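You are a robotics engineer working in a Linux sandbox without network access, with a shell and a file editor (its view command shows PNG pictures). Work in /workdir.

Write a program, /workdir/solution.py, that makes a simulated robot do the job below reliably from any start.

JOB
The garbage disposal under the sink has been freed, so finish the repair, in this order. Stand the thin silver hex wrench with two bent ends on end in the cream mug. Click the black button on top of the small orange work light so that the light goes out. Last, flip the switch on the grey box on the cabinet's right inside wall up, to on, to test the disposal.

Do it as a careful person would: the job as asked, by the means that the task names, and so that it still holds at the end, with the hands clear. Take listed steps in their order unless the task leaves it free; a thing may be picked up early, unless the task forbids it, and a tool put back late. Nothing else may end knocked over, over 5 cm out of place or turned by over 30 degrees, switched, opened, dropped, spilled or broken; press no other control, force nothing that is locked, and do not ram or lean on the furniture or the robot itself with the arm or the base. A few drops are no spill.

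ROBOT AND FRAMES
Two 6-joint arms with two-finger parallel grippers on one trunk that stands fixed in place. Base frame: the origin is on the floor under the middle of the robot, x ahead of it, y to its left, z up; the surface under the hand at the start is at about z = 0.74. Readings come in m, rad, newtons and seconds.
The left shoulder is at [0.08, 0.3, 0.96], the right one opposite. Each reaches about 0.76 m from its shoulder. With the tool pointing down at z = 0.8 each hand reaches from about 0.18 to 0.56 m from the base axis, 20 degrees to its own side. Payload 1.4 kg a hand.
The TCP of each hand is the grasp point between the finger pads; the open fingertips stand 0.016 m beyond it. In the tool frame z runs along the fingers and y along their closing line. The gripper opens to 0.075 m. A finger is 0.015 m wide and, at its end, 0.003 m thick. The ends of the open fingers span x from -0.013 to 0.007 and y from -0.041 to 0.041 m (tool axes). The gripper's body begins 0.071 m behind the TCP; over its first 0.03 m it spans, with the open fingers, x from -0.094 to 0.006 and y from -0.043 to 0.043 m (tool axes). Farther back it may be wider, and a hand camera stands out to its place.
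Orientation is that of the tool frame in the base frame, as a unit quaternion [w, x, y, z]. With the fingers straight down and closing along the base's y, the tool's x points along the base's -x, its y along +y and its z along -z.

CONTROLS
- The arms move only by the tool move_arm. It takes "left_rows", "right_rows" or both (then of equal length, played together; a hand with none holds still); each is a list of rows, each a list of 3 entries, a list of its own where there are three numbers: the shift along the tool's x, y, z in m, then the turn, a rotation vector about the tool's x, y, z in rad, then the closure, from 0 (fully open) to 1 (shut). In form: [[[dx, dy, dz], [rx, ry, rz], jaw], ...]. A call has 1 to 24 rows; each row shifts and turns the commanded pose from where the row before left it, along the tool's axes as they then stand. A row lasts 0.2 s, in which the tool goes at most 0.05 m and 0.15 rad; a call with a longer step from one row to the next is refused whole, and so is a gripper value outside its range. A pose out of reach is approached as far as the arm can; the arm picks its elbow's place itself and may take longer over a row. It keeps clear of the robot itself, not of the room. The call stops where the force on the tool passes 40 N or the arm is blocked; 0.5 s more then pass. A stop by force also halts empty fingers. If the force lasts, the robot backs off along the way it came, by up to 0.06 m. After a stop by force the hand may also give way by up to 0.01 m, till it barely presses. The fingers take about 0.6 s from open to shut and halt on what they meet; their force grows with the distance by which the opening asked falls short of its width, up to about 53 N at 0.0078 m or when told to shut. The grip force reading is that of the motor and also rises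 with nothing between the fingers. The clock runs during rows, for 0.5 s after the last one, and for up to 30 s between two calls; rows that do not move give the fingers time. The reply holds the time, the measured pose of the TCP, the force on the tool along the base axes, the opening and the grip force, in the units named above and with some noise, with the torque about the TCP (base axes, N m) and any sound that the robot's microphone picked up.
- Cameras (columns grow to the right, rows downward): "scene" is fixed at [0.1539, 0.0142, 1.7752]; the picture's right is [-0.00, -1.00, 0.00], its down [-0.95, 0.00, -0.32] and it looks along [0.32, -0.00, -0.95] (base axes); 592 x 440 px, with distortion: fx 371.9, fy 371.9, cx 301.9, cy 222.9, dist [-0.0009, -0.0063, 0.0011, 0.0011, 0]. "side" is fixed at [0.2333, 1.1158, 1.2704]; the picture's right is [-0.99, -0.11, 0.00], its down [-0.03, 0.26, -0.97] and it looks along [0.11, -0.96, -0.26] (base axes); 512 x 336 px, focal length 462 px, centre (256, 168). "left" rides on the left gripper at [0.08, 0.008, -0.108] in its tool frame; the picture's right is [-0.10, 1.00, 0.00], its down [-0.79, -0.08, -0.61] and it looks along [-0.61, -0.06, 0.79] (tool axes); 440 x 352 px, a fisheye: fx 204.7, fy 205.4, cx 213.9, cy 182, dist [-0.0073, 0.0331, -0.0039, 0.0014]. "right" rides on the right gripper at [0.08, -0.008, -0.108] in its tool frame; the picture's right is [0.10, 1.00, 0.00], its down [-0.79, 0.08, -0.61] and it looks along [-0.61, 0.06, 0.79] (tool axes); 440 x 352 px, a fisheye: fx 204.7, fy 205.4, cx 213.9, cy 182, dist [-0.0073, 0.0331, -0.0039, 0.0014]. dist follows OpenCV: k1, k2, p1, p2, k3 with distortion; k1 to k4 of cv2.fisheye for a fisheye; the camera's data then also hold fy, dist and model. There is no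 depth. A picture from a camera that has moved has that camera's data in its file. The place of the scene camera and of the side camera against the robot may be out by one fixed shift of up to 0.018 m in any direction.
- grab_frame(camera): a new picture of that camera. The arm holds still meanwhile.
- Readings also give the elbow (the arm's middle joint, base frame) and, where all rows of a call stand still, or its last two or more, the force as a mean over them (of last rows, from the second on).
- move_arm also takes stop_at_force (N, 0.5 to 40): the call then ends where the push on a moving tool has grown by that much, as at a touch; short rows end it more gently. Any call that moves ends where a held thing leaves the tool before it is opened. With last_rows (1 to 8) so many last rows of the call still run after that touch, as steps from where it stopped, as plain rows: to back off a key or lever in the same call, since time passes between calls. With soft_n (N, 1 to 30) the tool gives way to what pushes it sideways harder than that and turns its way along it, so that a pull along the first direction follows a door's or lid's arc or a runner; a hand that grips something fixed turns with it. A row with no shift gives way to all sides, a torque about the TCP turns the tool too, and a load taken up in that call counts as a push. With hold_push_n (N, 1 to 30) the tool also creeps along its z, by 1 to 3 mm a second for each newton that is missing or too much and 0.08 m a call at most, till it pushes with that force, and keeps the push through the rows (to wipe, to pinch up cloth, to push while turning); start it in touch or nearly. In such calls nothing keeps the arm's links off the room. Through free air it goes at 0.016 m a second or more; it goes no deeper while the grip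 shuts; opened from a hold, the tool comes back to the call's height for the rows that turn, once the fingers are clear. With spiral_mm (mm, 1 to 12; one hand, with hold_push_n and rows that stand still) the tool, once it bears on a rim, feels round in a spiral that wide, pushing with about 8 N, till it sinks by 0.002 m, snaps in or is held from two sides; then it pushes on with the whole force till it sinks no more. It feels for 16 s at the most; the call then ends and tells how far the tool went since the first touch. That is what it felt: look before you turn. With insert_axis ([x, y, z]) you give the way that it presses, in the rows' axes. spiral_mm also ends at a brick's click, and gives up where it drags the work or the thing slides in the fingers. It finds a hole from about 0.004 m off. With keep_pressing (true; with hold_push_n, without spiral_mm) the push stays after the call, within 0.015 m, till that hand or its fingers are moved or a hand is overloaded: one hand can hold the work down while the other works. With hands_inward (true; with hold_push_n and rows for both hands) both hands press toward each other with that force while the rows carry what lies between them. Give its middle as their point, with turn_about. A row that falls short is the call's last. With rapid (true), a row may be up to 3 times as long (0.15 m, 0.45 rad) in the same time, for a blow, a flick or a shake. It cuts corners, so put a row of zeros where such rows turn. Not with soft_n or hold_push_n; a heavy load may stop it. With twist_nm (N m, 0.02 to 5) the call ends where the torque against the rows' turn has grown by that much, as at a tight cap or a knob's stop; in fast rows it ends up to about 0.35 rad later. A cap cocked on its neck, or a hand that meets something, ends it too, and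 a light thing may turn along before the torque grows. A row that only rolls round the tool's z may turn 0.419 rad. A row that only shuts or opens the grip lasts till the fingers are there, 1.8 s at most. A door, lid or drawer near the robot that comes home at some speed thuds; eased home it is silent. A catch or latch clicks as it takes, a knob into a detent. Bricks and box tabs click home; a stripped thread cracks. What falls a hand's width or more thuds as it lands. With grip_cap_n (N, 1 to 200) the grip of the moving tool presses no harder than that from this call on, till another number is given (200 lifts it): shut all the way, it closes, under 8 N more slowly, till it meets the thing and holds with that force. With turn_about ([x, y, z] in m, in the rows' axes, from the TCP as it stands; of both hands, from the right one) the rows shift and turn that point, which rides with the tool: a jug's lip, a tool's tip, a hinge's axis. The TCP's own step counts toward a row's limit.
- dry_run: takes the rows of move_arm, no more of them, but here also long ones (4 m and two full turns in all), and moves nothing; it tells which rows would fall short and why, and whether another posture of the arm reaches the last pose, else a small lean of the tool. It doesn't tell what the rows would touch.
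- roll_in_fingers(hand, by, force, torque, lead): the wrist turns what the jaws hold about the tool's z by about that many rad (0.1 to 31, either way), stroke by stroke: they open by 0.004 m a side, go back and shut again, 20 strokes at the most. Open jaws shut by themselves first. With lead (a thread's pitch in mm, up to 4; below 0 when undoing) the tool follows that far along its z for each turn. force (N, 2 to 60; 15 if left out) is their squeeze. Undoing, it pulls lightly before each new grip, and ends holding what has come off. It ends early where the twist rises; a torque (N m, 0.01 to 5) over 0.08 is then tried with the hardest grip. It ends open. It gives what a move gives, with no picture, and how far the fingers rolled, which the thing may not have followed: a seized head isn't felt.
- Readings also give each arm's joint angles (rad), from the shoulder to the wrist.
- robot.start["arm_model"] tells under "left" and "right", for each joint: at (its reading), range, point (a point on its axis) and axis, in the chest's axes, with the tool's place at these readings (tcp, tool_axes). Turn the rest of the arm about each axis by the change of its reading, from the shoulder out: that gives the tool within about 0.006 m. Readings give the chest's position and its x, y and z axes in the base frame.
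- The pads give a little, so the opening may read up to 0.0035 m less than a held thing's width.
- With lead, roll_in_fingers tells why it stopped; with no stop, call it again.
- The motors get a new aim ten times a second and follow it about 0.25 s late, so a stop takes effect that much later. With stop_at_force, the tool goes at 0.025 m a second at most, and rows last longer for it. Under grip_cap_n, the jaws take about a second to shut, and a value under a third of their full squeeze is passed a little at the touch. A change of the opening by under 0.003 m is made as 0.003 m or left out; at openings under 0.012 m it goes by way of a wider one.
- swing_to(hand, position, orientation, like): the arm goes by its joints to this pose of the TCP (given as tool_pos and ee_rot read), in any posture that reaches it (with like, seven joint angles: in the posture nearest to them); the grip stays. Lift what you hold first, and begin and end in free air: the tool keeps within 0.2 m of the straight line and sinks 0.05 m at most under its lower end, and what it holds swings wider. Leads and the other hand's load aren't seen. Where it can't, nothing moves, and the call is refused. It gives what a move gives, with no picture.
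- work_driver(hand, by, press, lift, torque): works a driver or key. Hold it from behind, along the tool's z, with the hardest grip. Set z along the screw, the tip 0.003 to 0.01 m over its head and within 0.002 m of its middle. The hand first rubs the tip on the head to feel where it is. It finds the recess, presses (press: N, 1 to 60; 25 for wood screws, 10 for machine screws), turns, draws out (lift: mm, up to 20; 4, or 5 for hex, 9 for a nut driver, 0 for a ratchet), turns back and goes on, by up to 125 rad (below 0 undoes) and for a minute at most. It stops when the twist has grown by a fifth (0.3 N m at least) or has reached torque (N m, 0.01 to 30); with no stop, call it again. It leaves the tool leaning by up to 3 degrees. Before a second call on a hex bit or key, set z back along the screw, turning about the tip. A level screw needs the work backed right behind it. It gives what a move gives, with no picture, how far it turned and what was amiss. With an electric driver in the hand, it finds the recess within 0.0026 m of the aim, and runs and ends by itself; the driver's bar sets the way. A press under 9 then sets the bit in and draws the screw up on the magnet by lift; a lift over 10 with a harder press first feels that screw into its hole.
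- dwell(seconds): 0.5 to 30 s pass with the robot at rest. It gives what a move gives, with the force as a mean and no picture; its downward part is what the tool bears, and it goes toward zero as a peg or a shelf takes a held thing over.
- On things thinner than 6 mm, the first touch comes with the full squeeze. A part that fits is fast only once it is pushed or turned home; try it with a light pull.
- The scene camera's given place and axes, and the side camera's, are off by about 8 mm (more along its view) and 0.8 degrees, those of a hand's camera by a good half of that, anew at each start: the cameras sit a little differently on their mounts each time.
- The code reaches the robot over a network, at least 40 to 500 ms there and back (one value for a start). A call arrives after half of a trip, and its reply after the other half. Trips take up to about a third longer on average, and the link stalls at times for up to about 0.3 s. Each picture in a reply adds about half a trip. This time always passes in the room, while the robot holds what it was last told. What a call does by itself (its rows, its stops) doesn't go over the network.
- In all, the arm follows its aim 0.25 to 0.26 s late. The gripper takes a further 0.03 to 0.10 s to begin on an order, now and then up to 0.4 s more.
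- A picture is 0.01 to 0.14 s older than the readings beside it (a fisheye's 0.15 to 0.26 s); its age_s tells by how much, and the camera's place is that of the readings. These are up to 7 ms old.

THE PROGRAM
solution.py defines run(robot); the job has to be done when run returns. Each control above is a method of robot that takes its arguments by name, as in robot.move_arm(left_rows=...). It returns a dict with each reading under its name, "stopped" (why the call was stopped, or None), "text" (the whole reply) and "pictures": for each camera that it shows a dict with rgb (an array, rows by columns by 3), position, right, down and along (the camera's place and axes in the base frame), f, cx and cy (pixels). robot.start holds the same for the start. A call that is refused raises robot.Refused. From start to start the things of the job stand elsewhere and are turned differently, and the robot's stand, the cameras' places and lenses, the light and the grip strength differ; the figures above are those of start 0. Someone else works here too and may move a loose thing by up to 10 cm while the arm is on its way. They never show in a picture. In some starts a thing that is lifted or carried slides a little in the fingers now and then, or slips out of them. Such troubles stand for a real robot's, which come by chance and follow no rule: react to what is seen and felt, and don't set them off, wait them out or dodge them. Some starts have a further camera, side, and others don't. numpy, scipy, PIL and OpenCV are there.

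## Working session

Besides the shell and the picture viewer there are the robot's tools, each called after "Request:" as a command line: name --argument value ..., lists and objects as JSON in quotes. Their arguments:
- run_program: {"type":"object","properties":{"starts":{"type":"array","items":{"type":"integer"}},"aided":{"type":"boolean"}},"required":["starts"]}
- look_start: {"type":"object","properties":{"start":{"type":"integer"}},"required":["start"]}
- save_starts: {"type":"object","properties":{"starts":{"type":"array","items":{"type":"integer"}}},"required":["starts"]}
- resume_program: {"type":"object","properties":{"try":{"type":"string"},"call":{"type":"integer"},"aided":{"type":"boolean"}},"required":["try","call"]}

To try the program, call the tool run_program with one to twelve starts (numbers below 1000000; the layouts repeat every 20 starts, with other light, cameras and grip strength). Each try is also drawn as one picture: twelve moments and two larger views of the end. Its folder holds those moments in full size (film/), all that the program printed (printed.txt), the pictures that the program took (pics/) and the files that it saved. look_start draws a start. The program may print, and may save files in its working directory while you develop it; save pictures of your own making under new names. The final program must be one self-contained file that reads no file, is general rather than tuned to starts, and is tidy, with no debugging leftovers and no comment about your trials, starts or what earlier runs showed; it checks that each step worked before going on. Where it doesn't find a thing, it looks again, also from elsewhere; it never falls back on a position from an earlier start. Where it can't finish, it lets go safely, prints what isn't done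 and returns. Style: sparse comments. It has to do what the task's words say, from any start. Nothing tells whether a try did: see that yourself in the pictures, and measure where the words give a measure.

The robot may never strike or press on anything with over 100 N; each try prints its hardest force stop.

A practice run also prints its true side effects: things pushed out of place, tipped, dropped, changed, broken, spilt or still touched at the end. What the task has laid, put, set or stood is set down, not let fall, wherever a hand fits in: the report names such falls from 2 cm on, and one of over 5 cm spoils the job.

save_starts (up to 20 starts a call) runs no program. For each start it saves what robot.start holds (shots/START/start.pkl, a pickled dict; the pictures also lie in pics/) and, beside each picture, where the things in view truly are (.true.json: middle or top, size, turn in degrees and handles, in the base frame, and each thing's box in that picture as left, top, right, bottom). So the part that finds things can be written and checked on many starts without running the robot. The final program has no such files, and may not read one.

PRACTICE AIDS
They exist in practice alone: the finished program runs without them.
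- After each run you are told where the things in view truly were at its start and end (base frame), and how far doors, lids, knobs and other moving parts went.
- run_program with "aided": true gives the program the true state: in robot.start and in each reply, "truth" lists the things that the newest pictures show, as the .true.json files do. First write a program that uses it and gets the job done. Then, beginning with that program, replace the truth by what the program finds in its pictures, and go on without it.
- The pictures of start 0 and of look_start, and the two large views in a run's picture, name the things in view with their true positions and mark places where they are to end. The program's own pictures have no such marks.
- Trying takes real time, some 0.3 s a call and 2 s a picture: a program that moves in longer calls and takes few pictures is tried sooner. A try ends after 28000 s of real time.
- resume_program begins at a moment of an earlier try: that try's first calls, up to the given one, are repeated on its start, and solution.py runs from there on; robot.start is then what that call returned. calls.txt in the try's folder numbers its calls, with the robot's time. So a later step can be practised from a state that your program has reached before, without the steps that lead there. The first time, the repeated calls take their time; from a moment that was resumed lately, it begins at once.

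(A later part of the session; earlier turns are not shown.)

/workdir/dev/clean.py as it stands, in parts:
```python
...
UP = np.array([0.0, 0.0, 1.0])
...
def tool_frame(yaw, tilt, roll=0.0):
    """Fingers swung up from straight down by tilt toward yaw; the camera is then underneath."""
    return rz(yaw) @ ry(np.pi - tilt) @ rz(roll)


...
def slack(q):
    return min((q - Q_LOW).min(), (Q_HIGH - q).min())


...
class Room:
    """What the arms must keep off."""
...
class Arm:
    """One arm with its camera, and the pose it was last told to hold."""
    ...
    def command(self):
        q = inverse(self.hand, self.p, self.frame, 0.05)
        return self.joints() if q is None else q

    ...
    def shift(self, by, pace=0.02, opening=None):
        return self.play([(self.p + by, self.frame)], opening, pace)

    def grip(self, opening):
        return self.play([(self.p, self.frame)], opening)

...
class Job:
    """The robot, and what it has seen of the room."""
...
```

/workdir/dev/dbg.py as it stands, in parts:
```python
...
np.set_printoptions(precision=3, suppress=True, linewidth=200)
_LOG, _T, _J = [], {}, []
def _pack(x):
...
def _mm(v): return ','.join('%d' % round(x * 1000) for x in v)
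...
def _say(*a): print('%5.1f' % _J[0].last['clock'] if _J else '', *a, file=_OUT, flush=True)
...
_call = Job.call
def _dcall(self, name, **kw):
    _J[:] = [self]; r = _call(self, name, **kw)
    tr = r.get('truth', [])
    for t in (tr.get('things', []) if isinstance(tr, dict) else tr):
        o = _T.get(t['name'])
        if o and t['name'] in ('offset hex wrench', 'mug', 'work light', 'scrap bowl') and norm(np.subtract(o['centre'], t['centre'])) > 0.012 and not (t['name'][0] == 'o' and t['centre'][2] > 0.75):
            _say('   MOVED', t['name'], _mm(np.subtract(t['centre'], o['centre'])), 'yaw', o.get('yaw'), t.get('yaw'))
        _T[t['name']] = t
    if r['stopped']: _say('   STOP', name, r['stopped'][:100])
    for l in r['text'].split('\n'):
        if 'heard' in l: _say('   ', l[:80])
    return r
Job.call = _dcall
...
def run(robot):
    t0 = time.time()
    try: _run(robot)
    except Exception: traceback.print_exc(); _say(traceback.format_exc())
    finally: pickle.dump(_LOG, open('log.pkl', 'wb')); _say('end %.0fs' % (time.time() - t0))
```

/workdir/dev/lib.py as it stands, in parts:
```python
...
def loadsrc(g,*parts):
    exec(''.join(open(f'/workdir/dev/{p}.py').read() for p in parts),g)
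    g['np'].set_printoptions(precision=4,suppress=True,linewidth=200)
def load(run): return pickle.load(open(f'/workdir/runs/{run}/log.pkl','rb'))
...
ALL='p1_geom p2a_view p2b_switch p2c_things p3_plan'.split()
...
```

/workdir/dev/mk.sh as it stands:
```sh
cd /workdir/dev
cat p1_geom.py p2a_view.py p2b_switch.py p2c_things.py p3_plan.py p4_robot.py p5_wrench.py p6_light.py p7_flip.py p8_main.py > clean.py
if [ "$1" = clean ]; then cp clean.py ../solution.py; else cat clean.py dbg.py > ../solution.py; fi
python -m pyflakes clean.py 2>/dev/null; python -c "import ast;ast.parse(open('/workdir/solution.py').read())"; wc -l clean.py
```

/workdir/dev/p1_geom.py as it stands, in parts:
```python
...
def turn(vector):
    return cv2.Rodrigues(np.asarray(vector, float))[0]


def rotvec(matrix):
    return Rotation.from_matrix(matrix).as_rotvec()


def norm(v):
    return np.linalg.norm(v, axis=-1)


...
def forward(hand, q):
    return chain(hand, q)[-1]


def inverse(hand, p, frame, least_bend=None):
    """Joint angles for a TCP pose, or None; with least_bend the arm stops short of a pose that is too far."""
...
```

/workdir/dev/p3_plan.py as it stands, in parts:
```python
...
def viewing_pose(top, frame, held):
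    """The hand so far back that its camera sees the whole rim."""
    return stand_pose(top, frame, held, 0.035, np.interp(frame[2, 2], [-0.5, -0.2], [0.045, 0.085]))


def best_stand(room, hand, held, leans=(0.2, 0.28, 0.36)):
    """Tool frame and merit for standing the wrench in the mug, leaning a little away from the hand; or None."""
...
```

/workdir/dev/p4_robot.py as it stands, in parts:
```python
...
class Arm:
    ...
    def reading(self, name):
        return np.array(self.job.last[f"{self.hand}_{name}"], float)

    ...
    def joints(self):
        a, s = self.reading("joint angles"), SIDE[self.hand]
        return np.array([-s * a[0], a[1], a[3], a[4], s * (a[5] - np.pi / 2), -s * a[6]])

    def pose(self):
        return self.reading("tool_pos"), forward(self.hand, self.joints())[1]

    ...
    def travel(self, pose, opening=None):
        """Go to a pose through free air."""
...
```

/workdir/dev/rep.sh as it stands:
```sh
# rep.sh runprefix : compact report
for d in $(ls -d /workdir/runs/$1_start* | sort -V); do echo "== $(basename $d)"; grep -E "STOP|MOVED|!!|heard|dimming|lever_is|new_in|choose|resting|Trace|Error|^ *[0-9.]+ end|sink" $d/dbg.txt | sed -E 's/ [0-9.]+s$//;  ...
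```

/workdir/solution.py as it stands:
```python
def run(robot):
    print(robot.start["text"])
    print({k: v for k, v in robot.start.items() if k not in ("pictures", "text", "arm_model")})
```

Request:
resume_program --try "018_start118" --call 33

```text
start 118: the program ran to its end; ended at 79 s after 0 calls; force stops 0; side effects: jam wrench is still touched; picture: runs/019_start118/film.png
truly, at the start (base frame, m): offset hex wrench middle [0.31, 0.007, 0.743], turned 137.0 degrees; mug middle [0.337, -0.181, 0.787], turned -70.0 degrees; work light button middle [0.435, 0.117, 0.825], slid to -0.0 (shut 0.0, open 0.003); disposal switch middle [0.817, -0.139, 1.034], turned to -25.0 degrees (shut -25.0, open 25.0); adjustable spanner middle [0.52, 0.38, 0.748], turned -90.0 degrees; radish end middle [0.54, -0.358, 0.75], turned -5.0 degrees; radish end middle [0.552, -0.313, 0.751], turned -35.0 degrees; work light middle [0.435, 0.117, 0.781], turned -90.0 degrees; radish end middle [0.552, -0.403, 0.751], turned 25.0 degrees; carrot end middle [0.57, -0.2, 0.755], turned -90.0 degrees; scrap bowl middle [0.57, -0.183, 0.774], turned -90.0 degrees; carrot end middle [0.555, -0.174, 0.755], turned -10.0 degrees; carrot end middle [0.585, -0.175, 0.755], turned -50.0 degrees; tongs middle [0.653, -0.409, 0.755], turned -90.0 degrees; water pump pliers middle [0.55, 0.046, 0.748], turned -82.0 degrees; sponge middle [0.55, 0.555, 0.756]
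truly, at the end (base frame, m): offset hex wrench middle [0.364, -0.126, 0.994], turned 103.0 degrees; mug middle [0.337, -0.181, 0.787], turned -70.0 degrees; work light button middle [0.435, 0.117, 0.825], slid to -0.0 (shut 0.0, open 0.003); disposal switch middle [0.817, -0.139, 1.034], turned to -25.0 degrees (shut -25.0, open 25.0); scrap bowl middle [0.57, -0.183, 0.774], turned -90.0 degrees; carrot end middle [0.555, -0.174, 0.755], turned -10.0 degrees; carrot end middle [0.57, -0.2, 0.755], turned -90.0 degrees; work light middle [0.435, 0.117, 0.781], turned -90.0 degrees; carrot end middle [0.585, -0.175, 0.755], turned -50.0 degrees; water pump pliers middle [0.55, 0.046, 0.748], turned -82.0 degrees; radish end middle [0.552, -0.313, 0.751], turned -35.0 degrees; radish end middle [0.54, -0.358, 0.75], turned -5.0 degrees; adjustable spanner middle [0.52, 0.38, 0.748], turned -90.0 degrees; sponge middle [0.55, 0.555, 0.756]; radish end middle [0.552, -0.403, 0.751], turned 25.0 degrees
truly, parts that move: work light button slides from 0 (shut) to 3 (open) mm: -0 at the start, -0 to -0 on the way, -0 at the end; disposal switch turns from -25 (shut) to 25 (open) degrees: -25 at the start, -25 to -25 on the way, -25 at the end; right cabinet door turns from 0 (shut) to 178 (open) degrees: 177 at the start, 177 to 177 on the way, 177 at the end
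clock: 79.1
left_tool_pos: [0.2267, 0.4734, 1.0395]
left_ee_rot: [0.268, -0.375, 0.88, 0.114]
left_wrist_force: [1.5, 1.1, 0.7]
left_ft_torque: [0.02, 0.04, 0.05]
left_opening: 0.075
left_gripper_force: 0.0
left_joint angles: [-0.805, -0.471, 0.0, 2.009, 1.012, 1.571, 0.0]
left_elbow: [-0.009, 0.2281, 1.1951]
right_tool_pos: [0.3597, -0.1213, 1.0362]
right_ee_rot: [-0.352, 0.656, -0.59, -0.314]
right_wrist_force: [5.6, 0.0, 3.4]
right_ft_torque: [-0.15, 0.05, -0.05]
right_opening: 0.0059
right_gripper_force: 51.8
right_joint angles: [0.216, 0.026, 0.0, 1.74, 1.061, 0.623, -1.299]
right_elbow: [0.0862, -0.2939, 1.2241]
right joints allow a turn about the tool's z of: [3.491, -0.698]
chest position: [-0.0001, -0.0001, 0.9599]
chest axes: [[1.0, 0.0, 0.0], [0.0, 1.0, 0.0], [0.0, 0.0, 1.0]]
{'stopped': None, 'clock': 79.1, 'left_tool_pos': [0.2267, 0.4734, 1.0395], 'left_ee_rot': [0.268, -0.375, 0.88, 0.114], 'left_wrist_force': [1.5, 1.1, 0.7], 'left_ft_torque': [0.02, 0.04, 0.05], 'left_opening': 0.075, 'left_gripper_force': 0.0, 'left_joint angles': [-0.805, -0.471, 0.0, 2.009, 1.012, 1.571, 0.0], 'left_elbow': [-0.009, 0.2281, 1.1951], 'right_tool_pos': [0.3597, -0.1213, 1.0362], 'right_ee_rot': [-0.352, 0.656, -0.59, -0.314], 'right_wrist_force': [5.6, 0.0, 3.4], 'right_ft_torque': [-0.15, 0.05, -0.05], 'right_opening': 0.0059, 'right_gripper_force': 51.8, 'right_joint angles': [0.216, 0.026, 0.0, 1.74, 1.061, 0.623, -1.299], 'right_elbow': [0.0862, -0.2939, 1.2241], "right joints allow a turn about the tool's z of": [3.491, -0.698], 'chest position': [-0.0001, -0.0001, 0.9599], 'chest axes': [[1.0, 0.0, 0.0], [0.0, 1.0, 0.0], [0.0, 0.0, 1.0]]}
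```

Request:
resume_program --try "018_start118" --call 38

```text
start 118: the program ran to its end; ended at 92 s after 0 calls; force stops 0; side effects: jam wrench is still touched; picture: runs/020_start118/film.png
truly, at the start (base frame, m): offset hex wrench middle [0.31, 0.007, 0.743], turned 137.0 degrees; mug middle [0.337, -0.181, 0.787], turned -70.0 degrees; work light button middle [0.435, 0.117, 0.825], slid to -0.0 (shut 0.0, open 0.003); disposal switch middle [0.817, -0.139, 1.034], turned to -25.0 degrees (shut -25.0, open 25.0); adjustable spanner middle [0.52, 0.38, 0.748], turned -90.0 degrees; radish end middle [0.54, -0.358, 0.75], turned -5.0 degrees; radish end middle [0.552, -0.313, 0.751], turned -35.0 degrees; work light middle [0.435, 0.117, 0.781], turned -90.0 degrees; radish end middle [0.552, -0.403, 0.751], turned 25.0 degrees; carrot end middle [0.57, -0.2, 0.755], turned -90.0 degrees; scrap bowl middle [0.57, -0.183, 0.774], turned -90.0 degrees; carrot end middle [0.555, -0.174, 0.755], turned -10.0 degrees; carrot end middle [0.585, -0.175, 0.755], turned -50.0 degrees; tongs middle [0.653, -0.409, 0.755], turned -90.0 degrees; water pump pliers middle [0.55, 0.046, 0.748], turned -82.0 degrees; sponge middle [0.55, 0.555, 0.756]
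truly, at the end (base frame, m): offset hex wrench middle [0.332, -0.129, 1.062], turned 36.0 degrees; mug middle [0.337, -0.181, 0.787], turned -70.0 degrees; work light button middle [0.435, 0.117, 0.825], slid to -0.0 (shut 0.0, open 0.003); disposal switch middle [0.817, -0.139, 1.034], turned to -25.0 degrees (shut -25.0, open 25.0); scrap bowl middle [0.57, -0.183, 0.774], turned -90.0 degrees; carrot end middle [0.555, -0.174, 0.755], turned -10.0 degrees; work light middle [0.435, 0.117, 0.781], turned -90.0 degrees; carrot end middle [0.57, -0.2, 0.755], turned -90.0 degrees; carrot end middle [0.585, -0.175, 0.755], turned -50.0 degrees; water pump pliers middle [0.55, 0.046, 0.748], turned -82.0 degrees; adjustable spanner middle [0.52, 0.38, 0.748], turned -90.0 degrees; sponge middle [0.55, 0.555, 0.756]; radish end middle [0.552, -0.313, 0.751], turned -35.0 degrees
truly, parts that move: work light button slides from 0 (shut) to 3 (open) mm: -0 at the start, -0 to -0 on the way, -0 at the end; disposal switch turns from -25 (shut) to 25 (open) degrees: -25 at the start, -25 to -25 on the way, -25 at the end
clock: 91.6
left_tool_pos: [0.2267, 0.4734, 1.0395]
left_ee_rot: [0.268, -0.375, 0.88, 0.114]
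left_wrist_force: [1.4, 1.1, 0.6]
left_ft_torque: [0.02, 0.03, 0.04]
left_opening: 0.075
left_gripper_force: 0.0
left_joint angles: [-0.805, -0.471, 0.0, 2.009, 1.012, 1.571, 0.0]
left_elbow: [-0.009, 0.2281, 1.1951]
right_tool_pos: [0.3542, -0.109, 1.0923]
right_ee_rot: [0.146, -0.293, 0.943, 0.055]
right_wrist_force: [-4.5, -3.5, -4.8]
right_ft_torque: [-0.01, -0.09, -0.03]
right_opening: 0.0059
right_gripper_force: 51.8
right_joint angles: [0.565, 0.302, 0.0, 1.002, 1.525, 1.541, -0.031]
right_elbow: [0.1432, -0.2469, 1.2121]
right hand out of reach, approached as far as the arm can: row 2 (row 2: joint 4 at its end (1 is at the shoulder); short by 0.011 m and 0.017 rad)
right joints allow a turn about the tool's z of: [2.094, -2.094]
chest position: [-0.0001, -0.0001, 0.9599]
chest axes: [[1.0, 0.0, 0.0], [0.0, 1.0, 0.0], [0.0, 0.0, 1.0]]
{'stopped': None, 'clock': 91.6, 'left_tool_pos': [0.2267, 0.4734, 1.0395], 'left_ee_rot': [0.268, -0.375, 0.88, 0.114], 'left_wrist_force': [1.4, 1.1, 0.6], 'left_ft_torque': [0.02, 0.03, 0.04], 'left_opening': 0.075, 'left_gripper_force': 0.0, 'left_joint angles': [-0.805, -0.471, 0.0, 2.009, 1.012, 1.571, 0.0], 'left_elbow': [-0.009, 0.2281, 1.1951], 'right_tool_pos': [0.3542, -0.109, 1.0923], 'right_ee_rot': [0.146, -0.293, 0.943, 0.055], 'right_wrist_force': [-4.5, -3.5, -4.8], 'right_ft_torque': [-0.01, -0.09, -0.03], 'right_opening': 0.0059, 'right_gripper_force': 51.8, 'right_joint angles': [0.565, 0.302, 0.0, 1.002, 1.525, 1.541, -0.031], 'right_elbow': [0.1432, -0.2469, 1.2121], 'right hand out of reach, approached as far as the arm can': 'row 2 (row 2: joint 4 at its end (1 is at the shoulder); short by 0.011 m and 0.017 rad)', "right joints allow a turn about the tool's z of": [2.094, -2.094], 'chest position': [-0.0001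, -0.0001, 0.9599], 'chest axes': [[1.0, 0.0, 0.0], [0.0, 1.0, 0.0], [0.0, 0.0, 1.0]]}
```

Request:
resume_program --try "018_start118" --call 34

```text
start 118: the program ran to its end; ended at 81 s after 0 calls; force stops 0; side effects: jam wrench is still touched; picture: runs/021_start118/film.png
truly, at the start (base frame, m): offset hex wrench middle [0.31, 0.007, 0.743], turned 137.0 degrees; mug middle [0.337, -0.181, 0.787], turned -70.0 degrees; work light button middle [0.435, 0.117, 0.825], slid to -0.0 (shut 0.0, open 0.003); disposal switch middle [0.817, -0.139, 1.034], turned to -25.0 degrees (shut -25.0, open 25.0); adjustable spanner middle [0.52, 0.38, 0.748], turned -90.0 degrees; radish end middle [0.54, -0.358, 0.75], turned -5.0 degrees; radish end middle [0.552, -0.313, 0.751], turned -35.0 degrees; work light middle [0.435, 0.117, 0.781], turned -90.0 degrees; radish end middle [0.552, -0.403, 0.751], turned 25.0 degrees; carrot end middle [0.57, -0.2, 0.755], turned -90.0 degrees; scrap bowl middle [0.57, -0.183, 0.774], turned -90.0 degrees; carrot end middle [0.555, -0.174, 0.755], turned -10.0 degrees; carrot end middle [0.585, -0.175, 0.755], turned -50.0 degrees; tongs middle [0.653, -0.409, 0.755], turned -90.0 degrees; water pump pliers middle [0.55, 0.046, 0.748], turned -82.0 degrees; sponge middle [0.55, 0.555, 0.756]
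truly, at the end (base frame, m): offset hex wrench middle [0.336, -0.173, 0.983], turned 84.0 degrees; mug middle [0.337, -0.181, 0.787], turned -70.0 degrees; work light button middle [0.435, 0.117, 0.825], slid to -0.0 (shut 0.0, open 0.003); disposal switch middle [0.817, -0.139, 1.034], turned to -25.0 degrees (shut -25.0, open 25.0); scrap bowl middle [0.57, -0.183, 0.774], turned -90.0 degrees; carrot end middle [0.555, -0.174, 0.755], turned -10.0 degrees; carrot end middle [0.57, -0.2, 0.755], turned -90.0 degrees; carrot end middle [0.585, -0.175, 0.755], turned -50.0 degrees; radish end middle [0.552, -0.313, 0.751], turned -35.0 degrees; radish end middle [0.54, -0.358, 0.75], turned -5.0 degrees; work light middle [0.435, 0.117, 0.781], turned -90.0 degrees; water pump pliers middle [0.55, 0.046, 0.748], turned -82.0 degrees; radish end middle [0.552, -0.403, 0.751], turned 25.0 degrees; adjustable spanner middle [0.52, 0.38, 0.748], turned -90.0 degrees; sponge middle [0.55, 0.555, 0.756]
truly, parts that move: work light button slides from 0 (shut) to 3 (open) mm: -0 at the start, -0 to -0 on the way, -0 at the end; disposal switch turns from -25 (shut) to 25 (open) degrees: -25 at the start, -25 to -25 on the way, -25 at the end
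clock: 80.6
left_tool_pos: [0.2267, 0.4734, 1.0395]
left_ee_rot: [0.268, -0.375, 0.88, 0.114]
left_wrist_force: [1.5, 1.1, 0.6]
left_ft_torque: [0.02, 0.04, 0.05]
left_opening: 0.075
left_gripper_force: 0.0
left_joint angles: [-0.805, -0.471, 0.0, 2.009, 1.012, 1.571, 0.0]
left_elbow: [-0.009, 0.2281, 1.1951]
right_tool_pos: [0.3338, -0.1762, 1.0233]
right_ee_rot: [0.408, -0.558, 0.622, 0.367]
right_wrist_force: [1.9, 0.4, 1.1]
right_ft_torque: [-0.13, -0.02, -0.03]
right_opening: 0.0059
right_gripper_force: 51.8
right_joint angles: [-0.04, -0.087, 0.0, 1.977, 1.1, 0.414, -1.405]
right_elbow: [0.0572, -0.2999, 1.2231]
right joints allow a turn about the tool's z of: [3.665, -0.524]
chest position: [-0.0001, -0.0001, 0.9599]
chest axes: [[1.0, 0.0, 0.0], [0.0, 1.0, 0.0], [0.0, 0.0, 1.0]]
{'stopped': None, 'clock': 80.6, 'left_tool_pos': [0.2267, 0.4734, 1.0395], 'left_ee_rot': [0.268, -0.375, 0.88, 0.114], 'left_wrist_force': [1.5, 1.1, 0.6], 'left_ft_torque': [0.02, 0.04, 0.05], 'left_opening': 0.075, 'left_gripper_force': 0.0, 'left_joint angles': [-0.805, -0.471, 0.0, 2.009, 1.012, 1.571, 0.0], 'left_elbow': [-0.009, 0.2281, 1.1951], 'right_tool_pos': [0.3338, -0.1762, 1.0233], 'right_ee_rot': [0.408, -0.558, 0.622, 0.367], 'right_wrist_force': [1.9, 0.4, 1.1], 'right_ft_torque': [-0.13, -0.02, -0.03], 'right_opening': 0.0059, 'right_gripper_force': 51.8, 'right_joint angles': [-0.04, -0.087, 0.0, 1.977, 1.1, 0.414, -1.405], 'right_elbow': [0.0572, -0.2999, 1.2231], "right joints allow a turn about the tool's z of": [3.665, -0.524], 'chest position': [-0.0001, -0.0001, 0.9599], 'chest axes': [[1.0, 0.0, 0.0], [0.0, 1.0, 0.0], [0.0, 0.0, 1.0]]}
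```

```bash
cd /workdir/dev; python - <<'E'
s=open('dbg.py').read()
s=s.replace("""    _J[:] = [self]; r = _call(self, name, **kw)
""","""    _J[:] = [self]; r = _call(self, name, **kw)
    for h, arm in getattr(self, 'arms', {}).items():
        if h + '_rows' in kw:
            p, f = arm.p, arm.frame; way = []
            for d, w, _ in kw[h + '_rows']: p, f = p + f @ d, f @ turn(w); way.append((p, f))
            mp, mf = arm.pose(); _CALLS.append(dict(hand=h, clock=r['clock'], start=(arm.p, arm.frame), way=way, q=arm.joints(), F=arm.reading('wrist_force'), text=r['text']))
            if norm(mp - p) > 0.03 or norm(rotvec(f.T @ mf)) > 0.15: _say('   ASTRAY', len(way), 'rows', _mm(mp - p), '%.2f rad' % norm(rotvec(f.T @ mf)))
    for l in r['text'].split('\\n'):
        if 'reach' in l or 'short' in l or 'clear' in l: _say('   SHORT', l[:200])
""")
s=s.replace("_LOG, _T, _J = [], {}, []","_LOG, _T, _J, _CALLS = [], {}, [], []")
s=s.replace("finally: pickle.dump(_LOG, open('log.pkl', 'wb'));","finally: pickle.dump(_LOG, open('log.pkl', 'wb')); pickle.dump(_CALLS, open('calls.pkl', 'wb'));")
open('dbg.py','w').write(s)
E
sed -i 's/STOP|MOVED/STOP|MOVED|ASTRAY|SHORT/' rep.sh
bash mk.sh; cat >> ../solution.py <<'E'

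def hover_over_mug(job, arm):
    room, held = job.room, arm.held
    top, angle, plan = room.posts["mug"][0], held.angle, best_stand(room, arm.hand, held)
    arm.travel(viewing_pose(top, plan[0], held))
    raise ValueError
E
```

```text
1621 clean.py
```

Request:
run_program --starts '[118]'

```text
start 118: the program ran to its end; ended at 70 s after 33 calls; force stops 0; side effects: jam wrench is still touched; picture: runs/022_start118/film.png
truly, at the start (base frame, m): offset hex wrench middle [0.31, 0.007, 0.743], turned 137.0 degrees; mug middle [0.337, -0.181, 0.787], turned -70.0 degrees; work light button middle [0.435, 0.117, 0.825], slid to -0.0 (shut 0.0, open 0.003); disposal switch middle [0.817, -0.139, 1.034], turned to -25.0 degrees (shut -25.0, open 25.0); adjustable spanner middle [0.52, 0.38, 0.748], turned -90.0 degrees; radish end middle [0.54, -0.358, 0.75], turned -5.0 degrees; radish end middle [0.552, -0.313, 0.751], turned -35.0 degrees; work light middle [0.435, 0.117, 0.781], turned -90.0 degrees; radish end middle [0.552, -0.403, 0.751], turned 25.0 degrees; carrot end middle [0.57, -0.2, 0.755], turned -90.0 degrees; scrap bowl middle [0.57, -0.183, 0.774], turned -90.0 degrees; carrot end middle [0.555, -0.174, 0.755], turned -10.0 degrees; carrot end middle [0.585, -0.175, 0.755], turned -50.0 degrees; tongs middle [0.653, -0.409, 0.755], turned -90.0 degrees; water pump pliers middle [0.55, 0.046, 0.748], turned -82.0 degrees; sponge middle [0.55, 0.555, 0.756]
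truly, at the end (base frame, m): offset hex wrench middle [0.338, -0.176, 0.969], turned 83.0 degrees; mug middle [0.337, -0.181, 0.787], turned -70.0 degrees; work light button middle [0.435, 0.117, 0.825], slid to -0.0 (shut 0.0, open 0.003); disposal switch middle [0.817, -0.139, 1.034], turned to -25.0 degrees (shut -25.0, open 25.0); scrap bowl middle [0.57, -0.183, 0.774], turned -90.0 degrees; carrot end middle [0.555, -0.174, 0.755], turned -10.0 degrees; carrot end middle [0.57, -0.2, 0.755], turned -90.0 degrees; carrot end middle [0.585, -0.175, 0.755], turned -50.0 degrees; radish end middle [0.552, -0.313, 0.751], turned -35.0 degrees; radish end middle [0.54, -0.358, 0.75], turned -5.0 degrees; work light middle [0.435, 0.117, 0.781], turned -90.0 degrees; water pump pliers middle [0.55, 0.046, 0.748], turned -82.0 degrees; radish end middle [0.552, -0.403, 0.751], turned 25.0 degrees; adjustable spanner middle [0.52, 0.38, 0.748], turned -90.0 degrees; sponge middle [0.55, 0.555, 0.756]; right cabinet door middle [0.707, -0.428, 1.047], turned to 177.0 degrees (shut 0.0, open 178.0)
truly, parts that move: work light button slides from 0 (shut) to 3 (open) mm: -0 at the start, -0 to -0 on the way, -0 at the end; disposal switch turns from -25 (shut) to 25 (open) degrees: -25 at the start, -25 to -25 on the way, -25 at the end; right cabinet door turns from 0 (shut) to 178 (open) degrees: 177 at the start, 177 to 177 on the way, 177 at the end
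Traceback (most recent call last):
  File "solution.py", line 1706, in run
    try: _run(robot)
         ~~~~^^^^^^^
  File "solution.py", line 1617, in run
    steps[0][1](job)
    ~~~~~~~~~~~^^^^^
  File "solution.py", line 1666, in g
    try: r = f(*a, **k)
             ~^^^^^^^^^
  File "solution.py", line 1458, in stand_wrench
    released = move_wrench(job, *wrench[:2], missed)
  File "solution.py", line 1441, in move_wrench
    frame = hover_over_mug(job, arm)
  File "solution.py", line 1714, in hover_over_mug
    raise ValueError
ValueError
```

```bash
cd /workdir/dev; export OMP_NUM_THREADS=1 OPENBLAS_NUM_THREADS=1; tail -22 ../runs/022_start118/dbg.txt | head -12 | cut -c1-200; cat > t1.py <<'E'
from lib import *
G=globals();loadsrc(G,*ALL)
np.set_printoptions(precision=3,suppress=True,linewidth=200)
C=pickle.load(open('/workdir/runs/022_start118/calls.pkl','rb'))
for c in C[-5:]:
    h=c['hand'];p,f=c['way'][-1];mp,mf=forward(h,c['q'])
    print(c['clock'],len(c['way']),'cmd',p,inverse(h,p,f),'meas',mp,c['q'],norm(rotvec(f.T@mf)))
for c in C[-2:]:
    for p,f in c['way']: print(p,inverse(h,p,f))
    print()
E
python t1.py
```

```text
 68.8    ASTRAY 24 rows 20,26,49 0.07 rad
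 70.1    ASTRAY 3 rows 23,23,48 0.07 rad
 70.1 -- travel right 314,-204,962  26.9s
 70.1 Traceback (most recent call last):
  File "solution.py", line 1706, in run
    try: _run(robot)
         ~~~~^^^^^^^
  File "solution.py", line 1617, in run
    steps[0][1](job)
    ~~~~~~~~~~~^^^^^
  File "solution.py", line 1666, in g
    try: r = f(*a, **k)
58.3 1 cmd [0.274 0.016 0.698] [ 1.129  0.962  1.645  0.609 -0.111 -1.152] meas [0.279 0.044 0.763] [ 1.145  0.843  1.548  0.787 -0.099 -1.206] 0.07767115705874653
60.2 6 cmd [0.274 0.016 0.738] [ 1.129  0.858  1.651  0.708 -0.111 -1.152] meas [0.277 0.039 0.784] [ 1.145  0.803  1.527  0.878 -0.099 -1.208] 0.07235525739676552
63.0 5 cmd [0.274 0.016 0.818] [ 1.129  0.688  1.589  0.939 -0.111 -1.152] meas [0.278 0.037 0.866] [ 1.14   0.674  1.405  1.127 -0.099 -1.213] 0.07246464531531345
68.8 24 cmd [ 0.338 -0.164  0.973] [ 0.068 -0.081  2.108  0.86   1.001 -1.355] meas [ 0.358 -0.138  1.022] [ 0.141  0.017  1.822  1.042  1.011 -1.339] 0.06835476048393715
70.1 3 cmd [ 0.314 -0.204  0.962] [-0.159 -0.11   2.24   0.976  1.157 -1.532] meas [ 0.336 -0.181  1.01 ] [-0.061 -0.049  1.993  1.11   1.164 -1.47 ] 0.07426095798912402
[0.279 0.022 0.838] [ 1.116  0.659  1.541  0.997 -0.09  -1.177]
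[0.284 0.027 0.859] [ 1.103  0.638  1.483  1.057 -0.069 -1.201]
[0.289 0.031 0.877] [ 1.085  0.618  1.433  1.106 -0.043 -1.221]
[0.298 0.026 0.886] [ 1.044  0.578  1.451  1.09  -0.001 -1.227]
[0.306 0.021 0.895] [ 1.002  0.539  1.469  1.074  0.042 -1.233]
[0.314 0.016 0.904] [ 0.96   0.501  1.485  1.058  0.085 -1.239]
[0.323 0.011 0.913] [ 0.917  0.464  1.501  1.04   0.129 -1.246]
[0.332 0.006 0.923] [ 0.874  0.429  1.516  1.022  0.174 -1.252]
[0.341 0.    0.932] [ 0.831  0.396  1.53   1.003  0.22  -1.258]
[ 0.35  -0.005  0.942] [ 0.787  0.363  1.544  0.982  0.266 -1.264]
[ 0.359 -0.01   0.951] [ 0.743  0.333  1.557  0.959  0.313 -1.269]
[ 0.368 -0.016  0.961] [ 0.699  0.304  1.569  0.935  0.361 -1.273]
[ 0.377 -0.021  0.971] [ 0.656  0.276  1.581  0.908  0.409 -1.277]
[ 0.387 -0.027  0.981] [ 0.612  0.251  1.594  0.878  0.457 -1.28 ]
[ 0.397 -0.033  0.992] [ 0.57   0.227  1.606  0.845  0.505 -1.281]
[ 0.406 -0.038  1.002] [ 0.528  0.204  1.617  0.809  0.553 -1.281]
[ 0.405 -0.051  1.004] [ 0.485  0.172  1.658  0.799  0.603 -1.278]
[ 0.394 -0.069  0.999] [ 0.436  0.128  1.726  0.81   0.657 -1.276]
[ 0.384 -0.086  0.995] [ 0.383  0.086  1.795  0.818  0.713 -1.277]
[ 0.374 -0.103  0.99 ] [ 0.327  0.046  1.862  0.822  0.77  -1.281]
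[ 0.364 -0.119  0.986] [ 0.267  0.008  1.928  0.827  0.828 -1.29 ]
[ 0.355 -0.135  0.981] [ 0.204 -0.026  1.991  0.834  0.887 -1.304]
[ 0.346 -0.15   0.977] [ 0.138 -0.056  2.052  0.844  0.944 -1.325]
[ 0.338 -0.164  0.973] [ 0.068 -0.081  2.108  0.86   1.001 -1.355]

[ 0.33  -0.178  0.97 ] [-0.004 -0.1    2.158  0.885  1.056 -1.397]
[ 0.321 -0.191  0.966] [-0.08  -0.11   2.202  0.922  1.108 -1.455]
[ 0.314 -0.204  0.962] [-0.159 -0.11   2.24   0.976  1.157 -1.532]
```

```bash
cd /workdir/dev; export OMP_NUM_THREADS=1 OPENBLAS_NUM_THREADS=1; grep -E "SHORT|ASTRAY" ../runs/022_start118/dbg.txt | cut -c1-200; cat > t1.py <<'E'
from lib import *
G=globals();loadsrc(G,*ALL)
np.set_printoptions(precision=3,suppress=True,linewidth=200)
C=pickle.load(open('/workdir/runs/022_start118/calls.pkl','rb'))
for c in C[:14]:
    h=c['hand'];p,f=c['way'][-1];mp,mf=forward(h,c['q'])
    print(c['clock'],h,len(c['way']),'cmd',p,inverse(h,p,f),'meas',mp,c['q'],norm(rotvec(f.T@mf)).round(3))
for c in C[4:7]:
    h=c['hand']
    for p,f in c['way']: print(p,inverse(h,p,f))
    print()
E
python t1.py
```

```text
 37.8    SHORT right hand out of reach, approached as far as the arm can: row 7 (row 7: the arm would meet the robot's body; short by 0.005 m and 0.0 rad)
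 38.7    SHORT right hand out of reach, approached as far as the arm can: row 1 (row 1: the arm would meet the robot's body; short by 0.005 m and 0.017 rad)
 39.6    SHORT right hand out of reach, approached as far as the arm can: row 1 (row 1: the arm would meet the robot's body; short by 0.005 m and 0.017 rad)
 40.5    SHORT right hand out of reach, approached as far as the arm can: row 1 (row 1: the arm would meet the robot's body; short by 0.005 m and 0.017 rad)
 41.4    ASTRAY 1 rows 3,14,27 0.06 rad
 41.4    SHORT right hand out of reach, approached as far as the arm can: row 1 (row 1: the arm would meet the robot's body; short by 0.005 m and 0.017 rad)
 42.3    ASTRAY 1 rows 4,16,31 0.07 rad
 42.3    SHORT right hand out of reach, approached as far as the arm can: row 1 (row 1: the arm would meet the robot's body; short by 0.005 m and 0.017 rad)
 46.4    ASTRAY 5 rows 5,29,60 0.09 rad
 46.4    SHORT right hand out of reach, approached as far as the arm can: row 1 (row 1: the arm would meet the robot's body; short by 0.006 m and 0.0 rad)
 47.8    ASTRAY 3 rows 6,30,61 0.09 rad
 48.9    ASTRAY 2 rows 6,29,61 0.08 rad
 49.8    ASTRAY 1 rows 6,29,61 0.08 rad
 50.8    ASTRAY 1 rows 6,28,60 0.08 rad
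 51.7    ASTRAY 1 rows 5,27,60 0.08 rad
 52.6    ASTRAY 1 rows 5,26,60 0.08 rad
 53.5    ASTRAY 1 rows 4,25,58 0.07 rad
 54.5    ASTRAY 1 rows 4,25,58 0.07 rad
 55.4    ASTRAY 1 rows 4,25,59 0.07 rad
 56.3    ASTRAY 1 rows 3,25,62 0.07 rad
 57.2    ASTRAY 1 rows 3,25,65 0.07 rad
 58.3    ASTRAY 1 rows 5,28,65 0.08 rad
 60.2    ASTRAY 6 rows 2,22,47 0.07 rad
 63.0    ASTRAY 5 rows 4,21,48 0.07 rad
 68.8    ASTRAY 24 rows 20,26,49 0.07 rad
 70.1    ASTRAY 3 rows 23,23,48 0.07 rad
5.8 left 5 cmd [0.397 0.3   0.966] [ 0.003  0.426  1.363  1.355 -0.007  0.005] meas [0.396 0.301 0.959] [ 0.007  0.44   1.374  1.349 -0.009  0.005] 0.02
7.5 right 5 cmd [ 0.398 -0.301  0.964] [-0.004  0.426  1.367  1.344 -0.    -0.004] meas [ 0.398 -0.303  0.958] [-0.007  0.442  1.374  1.34  -0.    -0.005] 0.018
10.2 left 10 cmd [0.227 0.472 1.04 ] [ 0.8   -0.48   2.014  1.008 -0.     0.   ] meas [0.227 0.473 1.041] [ 0.803 -0.471  2.004  1.016  0.    -0.002] 0.009
13.0 right 10 cmd [ 0.227 -0.472  1.04 ] [-0.8   -0.48   2.014  1.008  0.    -0.   ] meas [ 0.228 -0.472  1.04 ] [-0.796 -0.469  2.004  1.016 -0.003  0.009] 0.011
30.6 right 24 cmd [ 0.369 -0.067  0.913] [ 0.775  0.464  1.528  1.06  -0.081 -1.002] meas [ 0.368 -0.07   0.915] [ 0.771  0.449  1.541  1.058 -0.075 -0.998] 0.011
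32.8 right 6 cmd [0.277 0.051 0.856] [ 1.158  0.692  1.411  1.071 -0.099 -1.249] meas [0.274 0.05  0.858] [ 1.161  0.679  1.424  1.068 -0.096 -1.241] 0.007
37.8 right 7 cmd [0.278 0.049 0.8  ] [ 1.154  0.786  1.487  0.911 -0.101 -1.206] meas [0.277 0.052 0.81 ] [ 1.157  0.766  1.477  0.93  -0.096 -1.215] 0.016
38.7 right 1 cmd [0.277 0.046 0.796] [ 1.153  0.789  1.5    0.898 -0.102 -1.196] meas [0.277 0.052 0.81 ] [ 1.157  0.766  1.477  0.93  -0.096 -1.215] 0.027
39.6 right 1 cmd [0.276 0.044 0.791] [ 1.153  0.793  1.514  0.885 -0.102 -1.185] meas [0.277 0.052 0.81 ] [ 1.157  0.766  1.477  0.93  -0.096 -1.215] 0.038
40.5 right 1 cmd [0.275 0.041 0.787] [ 1.152  0.797  1.527  0.872 -0.103 -1.175] meas [0.277 0.052 0.81 ] [ 1.157  0.766  1.477  0.93  -0.096 -1.215] 0.048
41.4 right 1 cmd [0.274 0.038 0.783] [ 1.152  0.8    1.541  0.858 -0.104 -1.165] meas [0.277 0.052 0.81 ] [ 1.157  0.766  1.477  0.93  -0.096 -1.215] 0.059
42.3 right 1 cmd [0.273 0.036 0.778] [ 1.151  0.804  1.554  0.845 -0.105 -1.155] meas [0.277 0.052 0.81 ] [ 1.157  0.766  1.477  0.93  -0.096 -1.215] 0.07
46.4 right 5 cmd [0.272 0.023 0.749] [ 1.139  0.838  1.631  0.74  -0.107 -1.15 ] meas [0.278 0.052 0.809] [ 1.155  0.766  1.478  0.927 -0.096 -1.215] 0.087
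47.8 right 3 cmd [0.271 0.014 0.732] [ 1.132  0.859  1.676  0.679 -0.108 -1.147] meas [0.276 0.044 0.793] [ 1.15   0.775  1.534  0.867 -0.096 -1.208] 0.085
[ 0.243 -0.466  1.038] [-0.726 -0.428  1.983  1.018 -0.007 -0.035]
[ 0.257 -0.459  1.035] [-0.659 -0.388  1.963  1.02  -0.01  -0.079]
[ 0.271 -0.451  1.033] [-0.592 -0.348  1.942  1.022 -0.013 -0.122]
[ 0.284 -0.442  1.03 ] [-0.526 -0.309  1.922  1.024 -0.017 -0.165]
[ 0.298 -0.431  1.027] [-0.459 -0.269  1.902  1.025 -0.02  -0.208]
[ 0.311 -0.42   1.023] [-0.393 -0.23   1.882  1.027 -0.023 -0.25 ]
[ 0.324 -0.407  1.019] [-0.327 -0.191  1.862  1.029 -0.026 -0.293]
[ 0.336 -0.394  1.015] [-0.261 -0.151  1.842  1.031 -0.03  -0.335]
[ 0.347 -0.379  1.011] [-0.195 -0.112  1.822  1.033 -0.033 -0.377]
[ 0.357 -0.363  1.007] [-0.13  -0.073  1.802  1.035 -0.036 -0.42 ]
[ 0.367 -0.346  1.002] [-0.064 -0.034  1.782  1.037 -0.039 -0.462]
[ 0.376 -0.328  0.997] [ 0.001  0.004  1.763  1.038 -0.043 -0.504]
[ 0.383 -0.309  0.991] [ 0.066  0.043  1.743  1.04  -0.046 -0.546]
[ 0.39  -0.289  0.985] [ 0.131  0.082  1.723  1.042 -0.049 -0.588]
[ 0.395 -0.269  0.979] [ 0.196  0.12   1.704  1.044 -0.052 -0.629]
[ 0.398 -0.248  0.973] [ 0.261  0.159  1.684  1.046 -0.055 -0.671]
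[ 0.4   -0.226  0.967] [ 0.325  0.197  1.664  1.048 -0.058 -0.713]
[ 0.401 -0.203  0.96 ] [ 0.39   0.235  1.645  1.049 -0.062 -0.754]
[ 0.4   -0.181  0.953] [ 0.454  0.274  1.625  1.051 -0.065 -0.795]
[ 0.397 -0.158  0.945] [ 0.519  0.312  1.605  1.053 -0.068 -0.837]
[ 0.393 -0.135  0.937] [ 0.583  0.35   1.586  1.055 -0.071 -0.878]
[ 0.387 -0.112  0.929] [ 0.647  0.388  1.567  1.056 -0.074 -0.919]
[ 0.379 -0.09   0.921] [ 0.711  0.426  1.547  1.058 -0.077 -0.961]
[ 0.369 -0.067  0.913] [ 0.775  0.464  1.528  1.06  -0.081 -1.002]

[ 0.358 -0.046  0.904] [ 0.839  0.502  1.509  1.062 -0.084 -1.043]
[ 0.345 -0.024  0.895] [ 0.903  0.54   1.489  1.064 -0.087 -1.084]
[ 0.33  -0.004  0.885] [ 0.967  0.578  1.469  1.066 -0.09  -1.125]
[0.314 0.015 0.876] [ 1.031  0.616  1.451  1.067 -0.093 -1.166]
[0.296 0.034 0.866] [ 1.095  0.654  1.431  1.069 -0.096 -1.207]
[0.277 0.051 0.856] [ 1.158  0.692  1.411  1.071 -0.099 -1.249]

[0.277 0.051 0.848] [ 1.158  0.706  1.422  1.048 -0.1   -1.243]
[0.277 0.051 0.84 ] [ 1.157  0.719  1.433  1.025 -0.1   -1.236]
[0.278 0.051 0.832] [ 1.156  0.732  1.443  1.003 -0.1   -1.23 ]
[0.278 0.051 0.824] [ 1.156  0.746  1.454  0.98  -0.1   -1.224]
[0.278 0.05  0.816] [ 1.155  0.759  1.465  0.957 -0.1   -1.218]
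[0.278 0.05  0.808] [ 1.154  0.772  1.476  0.934 -0.101 -1.212]
[0.278 0.049 0.8  ] [ 1.154  0.786  1.487  0.911 -0.101 -1.206]
```

```bash
cd /workdir/dev; cp clean.py ../solution.py; cat >> ../solution.py <<'E'

import pickle
def run(robot):
    job=Job.__new__(Job);job.robot,job.last,job.room,job.clicks=robot,dict(robot.start),Room(),0
    arm=Arm.__new__(Arm);arm.job,arm.hand,arm.held,arm.jaw=job,'right',None,0.0;job.arms={arm.hand:arm}
    arm.p,arm.frame=arm.pose();arm.shift(0.1*UP)
    rng=np.random.default_rng(0);out=[]
    for op in (0.075,0.03):
      arm.grip(op)
      n=0
      while n<170:
        y=rng.uniform(-0.4,0.15);z=rng.uniform(0.745,0.9)
        if n%3==2: f=tool_frame(rng.uniform(-2.5,2.5),rng.uniform(0.9,1.3));z+=0.08
        else: f=tool_frame(rng.uniform(-np.pi,np.pi),rng.uniform(-0.35,0.7))
        a=(np.array([0.40,y,z]),f);b=(np.array([0.12,y,z]),f)
        qa=inverse('right',*a);qm=inverse('right',np.array([0.27,y,z]),f)
        if qa is None or qm is None or slack(qa)<0.1 or slack(qm)<0.05: continue
        n+=1
        q0=arm.command();ps=[(arm.p,arm.frame)]+[forward('right',q) for q in np.linspace(q0,qa,7)[1:]]+[(a[0]+t*(b[0]-a[0]),f) for t in np.linspace(0,1,15)[1:]]
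        rows=[[(u[1].T@(v[0]-u[0])).tolist(),rotvec(u[1].T@v[1]).tolist(),arm.jaw] for u,v in zip(ps,ps[1:])]
        try: r=robot.dry_run(right_rows=rows)
        except robot.Refused as e: print(e);continue
        out.append((op,ps,r['text']))
        if len(out)<4: print(r['text'])
    pickle.dump(out,open('dry.pkl','wb'))
E
python sh.py 018_start111:5,6,7
```

```text
(no output)
```

Request:
run_program --starts '[118]'

```text
start 118: the program ran to its end; ended at 80 s after 343 calls; force stops 0; side effects: none; picture: runs/023_start118/film.png
truly, at the start (base frame, m): offset hex wrench middle [0.31, 0.007, 0.743], turned 137.0 degrees; mug middle [0.337, -0.181, 0.787], turned -70.0 degrees; work light button middle [0.435, 0.117, 0.825], slid to -0.0 (shut 0.0, open 0.003); disposal switch middle [0.817, -0.139, 1.034], turned to -25.0 degrees (shut -25.0, open 25.0); adjustable spanner middle [0.52, 0.38, 0.748], turned -90.0 degrees; radish end middle [0.54, -0.358, 0.75], turned -5.0 degrees; radish end middle [0.552, -0.313, 0.751], turned -35.0 degrees; work light middle [0.435, 0.117, 0.781], turned -90.0 degrees; radish end middle [0.552, -0.403, 0.751], turned 25.0 degrees; carrot end middle [0.57, -0.2, 0.755], turned -90.0 degrees; scrap bowl middle [0.57, -0.183, 0.774], turned -90.0 degrees; carrot end middle [0.555, -0.174, 0.755], turned -10.0 degrees; carrot end middle [0.585, -0.175, 0.755], turned -50.0 degrees; tongs middle [0.653, -0.409, 0.755], turned -90.0 degrees; water pump pliers middle [0.55, 0.046, 0.748], turned -82.0 degrees; sponge middle [0.55, 0.555, 0.756]
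truly, at the end (base frame, m): offset hex wrench middle [0.31, 0.007, 0.743], turned 137.0 degrees; mug middle [0.337, -0.181, 0.787], turned -70.0 degrees; work light button middle [0.435, 0.117, 0.825], slid to -0.0 (shut 0.0, open 0.003); disposal switch middle [0.817, -0.139, 1.034], turned to -25.0 degrees (shut -25.0, open 25.0); adjustable spanner middle [0.52, 0.38, 0.748], turned -90.0 degrees; work light middle [0.435, 0.117, 0.781], turned -90.0 degrees; radish end middle [0.54, -0.358, 0.75], turned -5.0 degrees; radish end middle [0.552, -0.313, 0.751], turned -35.0 degrees; scrap bowl middle [0.57, -0.183, 0.774], turned -90.0 degrees; radish end middle [0.552, -0.403, 0.751], turned 25.0 degrees; carrot end middle [0.57, -0.2, 0.755], turned -90.0 degrees; carrot end middle [0.555, -0.174, 0.755], turned -10.0 degrees; water pump pliers middle [0.55, 0.046, 0.748], turned -82.0 degrees; carrot end middle [0.585, -0.175, 0.755], turned -50.0 degrees; sponge middle [0.55, 0.555, 0.756]; right cabinet door middle [0.707, -0.428, 1.047], turned to 177.0 degrees (shut 0.0, open 178.0)
truly, parts that move: work light button slides from 0 (shut) to 3 (open) mm: -0 at the start, -0 to -0 on the way, -0 at the end; disposal switch turns from -25 (shut) to 25 (open) degrees: -25 at the start, -25 to -25 on the way, -25 at the end; right cabinet door turns from 0 (shut) to 178 (open) degrees: 177 at the start, 177 to 177 on the way, 177 at the end
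every row is in reach
every row is in reach
right hand would fall short: row 15, 16, 17, 18, 19, 20 (row 15: the arm would meet the robot's body; short by 0.022 m and 0.0 rad; no clear posture reaches the last pose from here)
```

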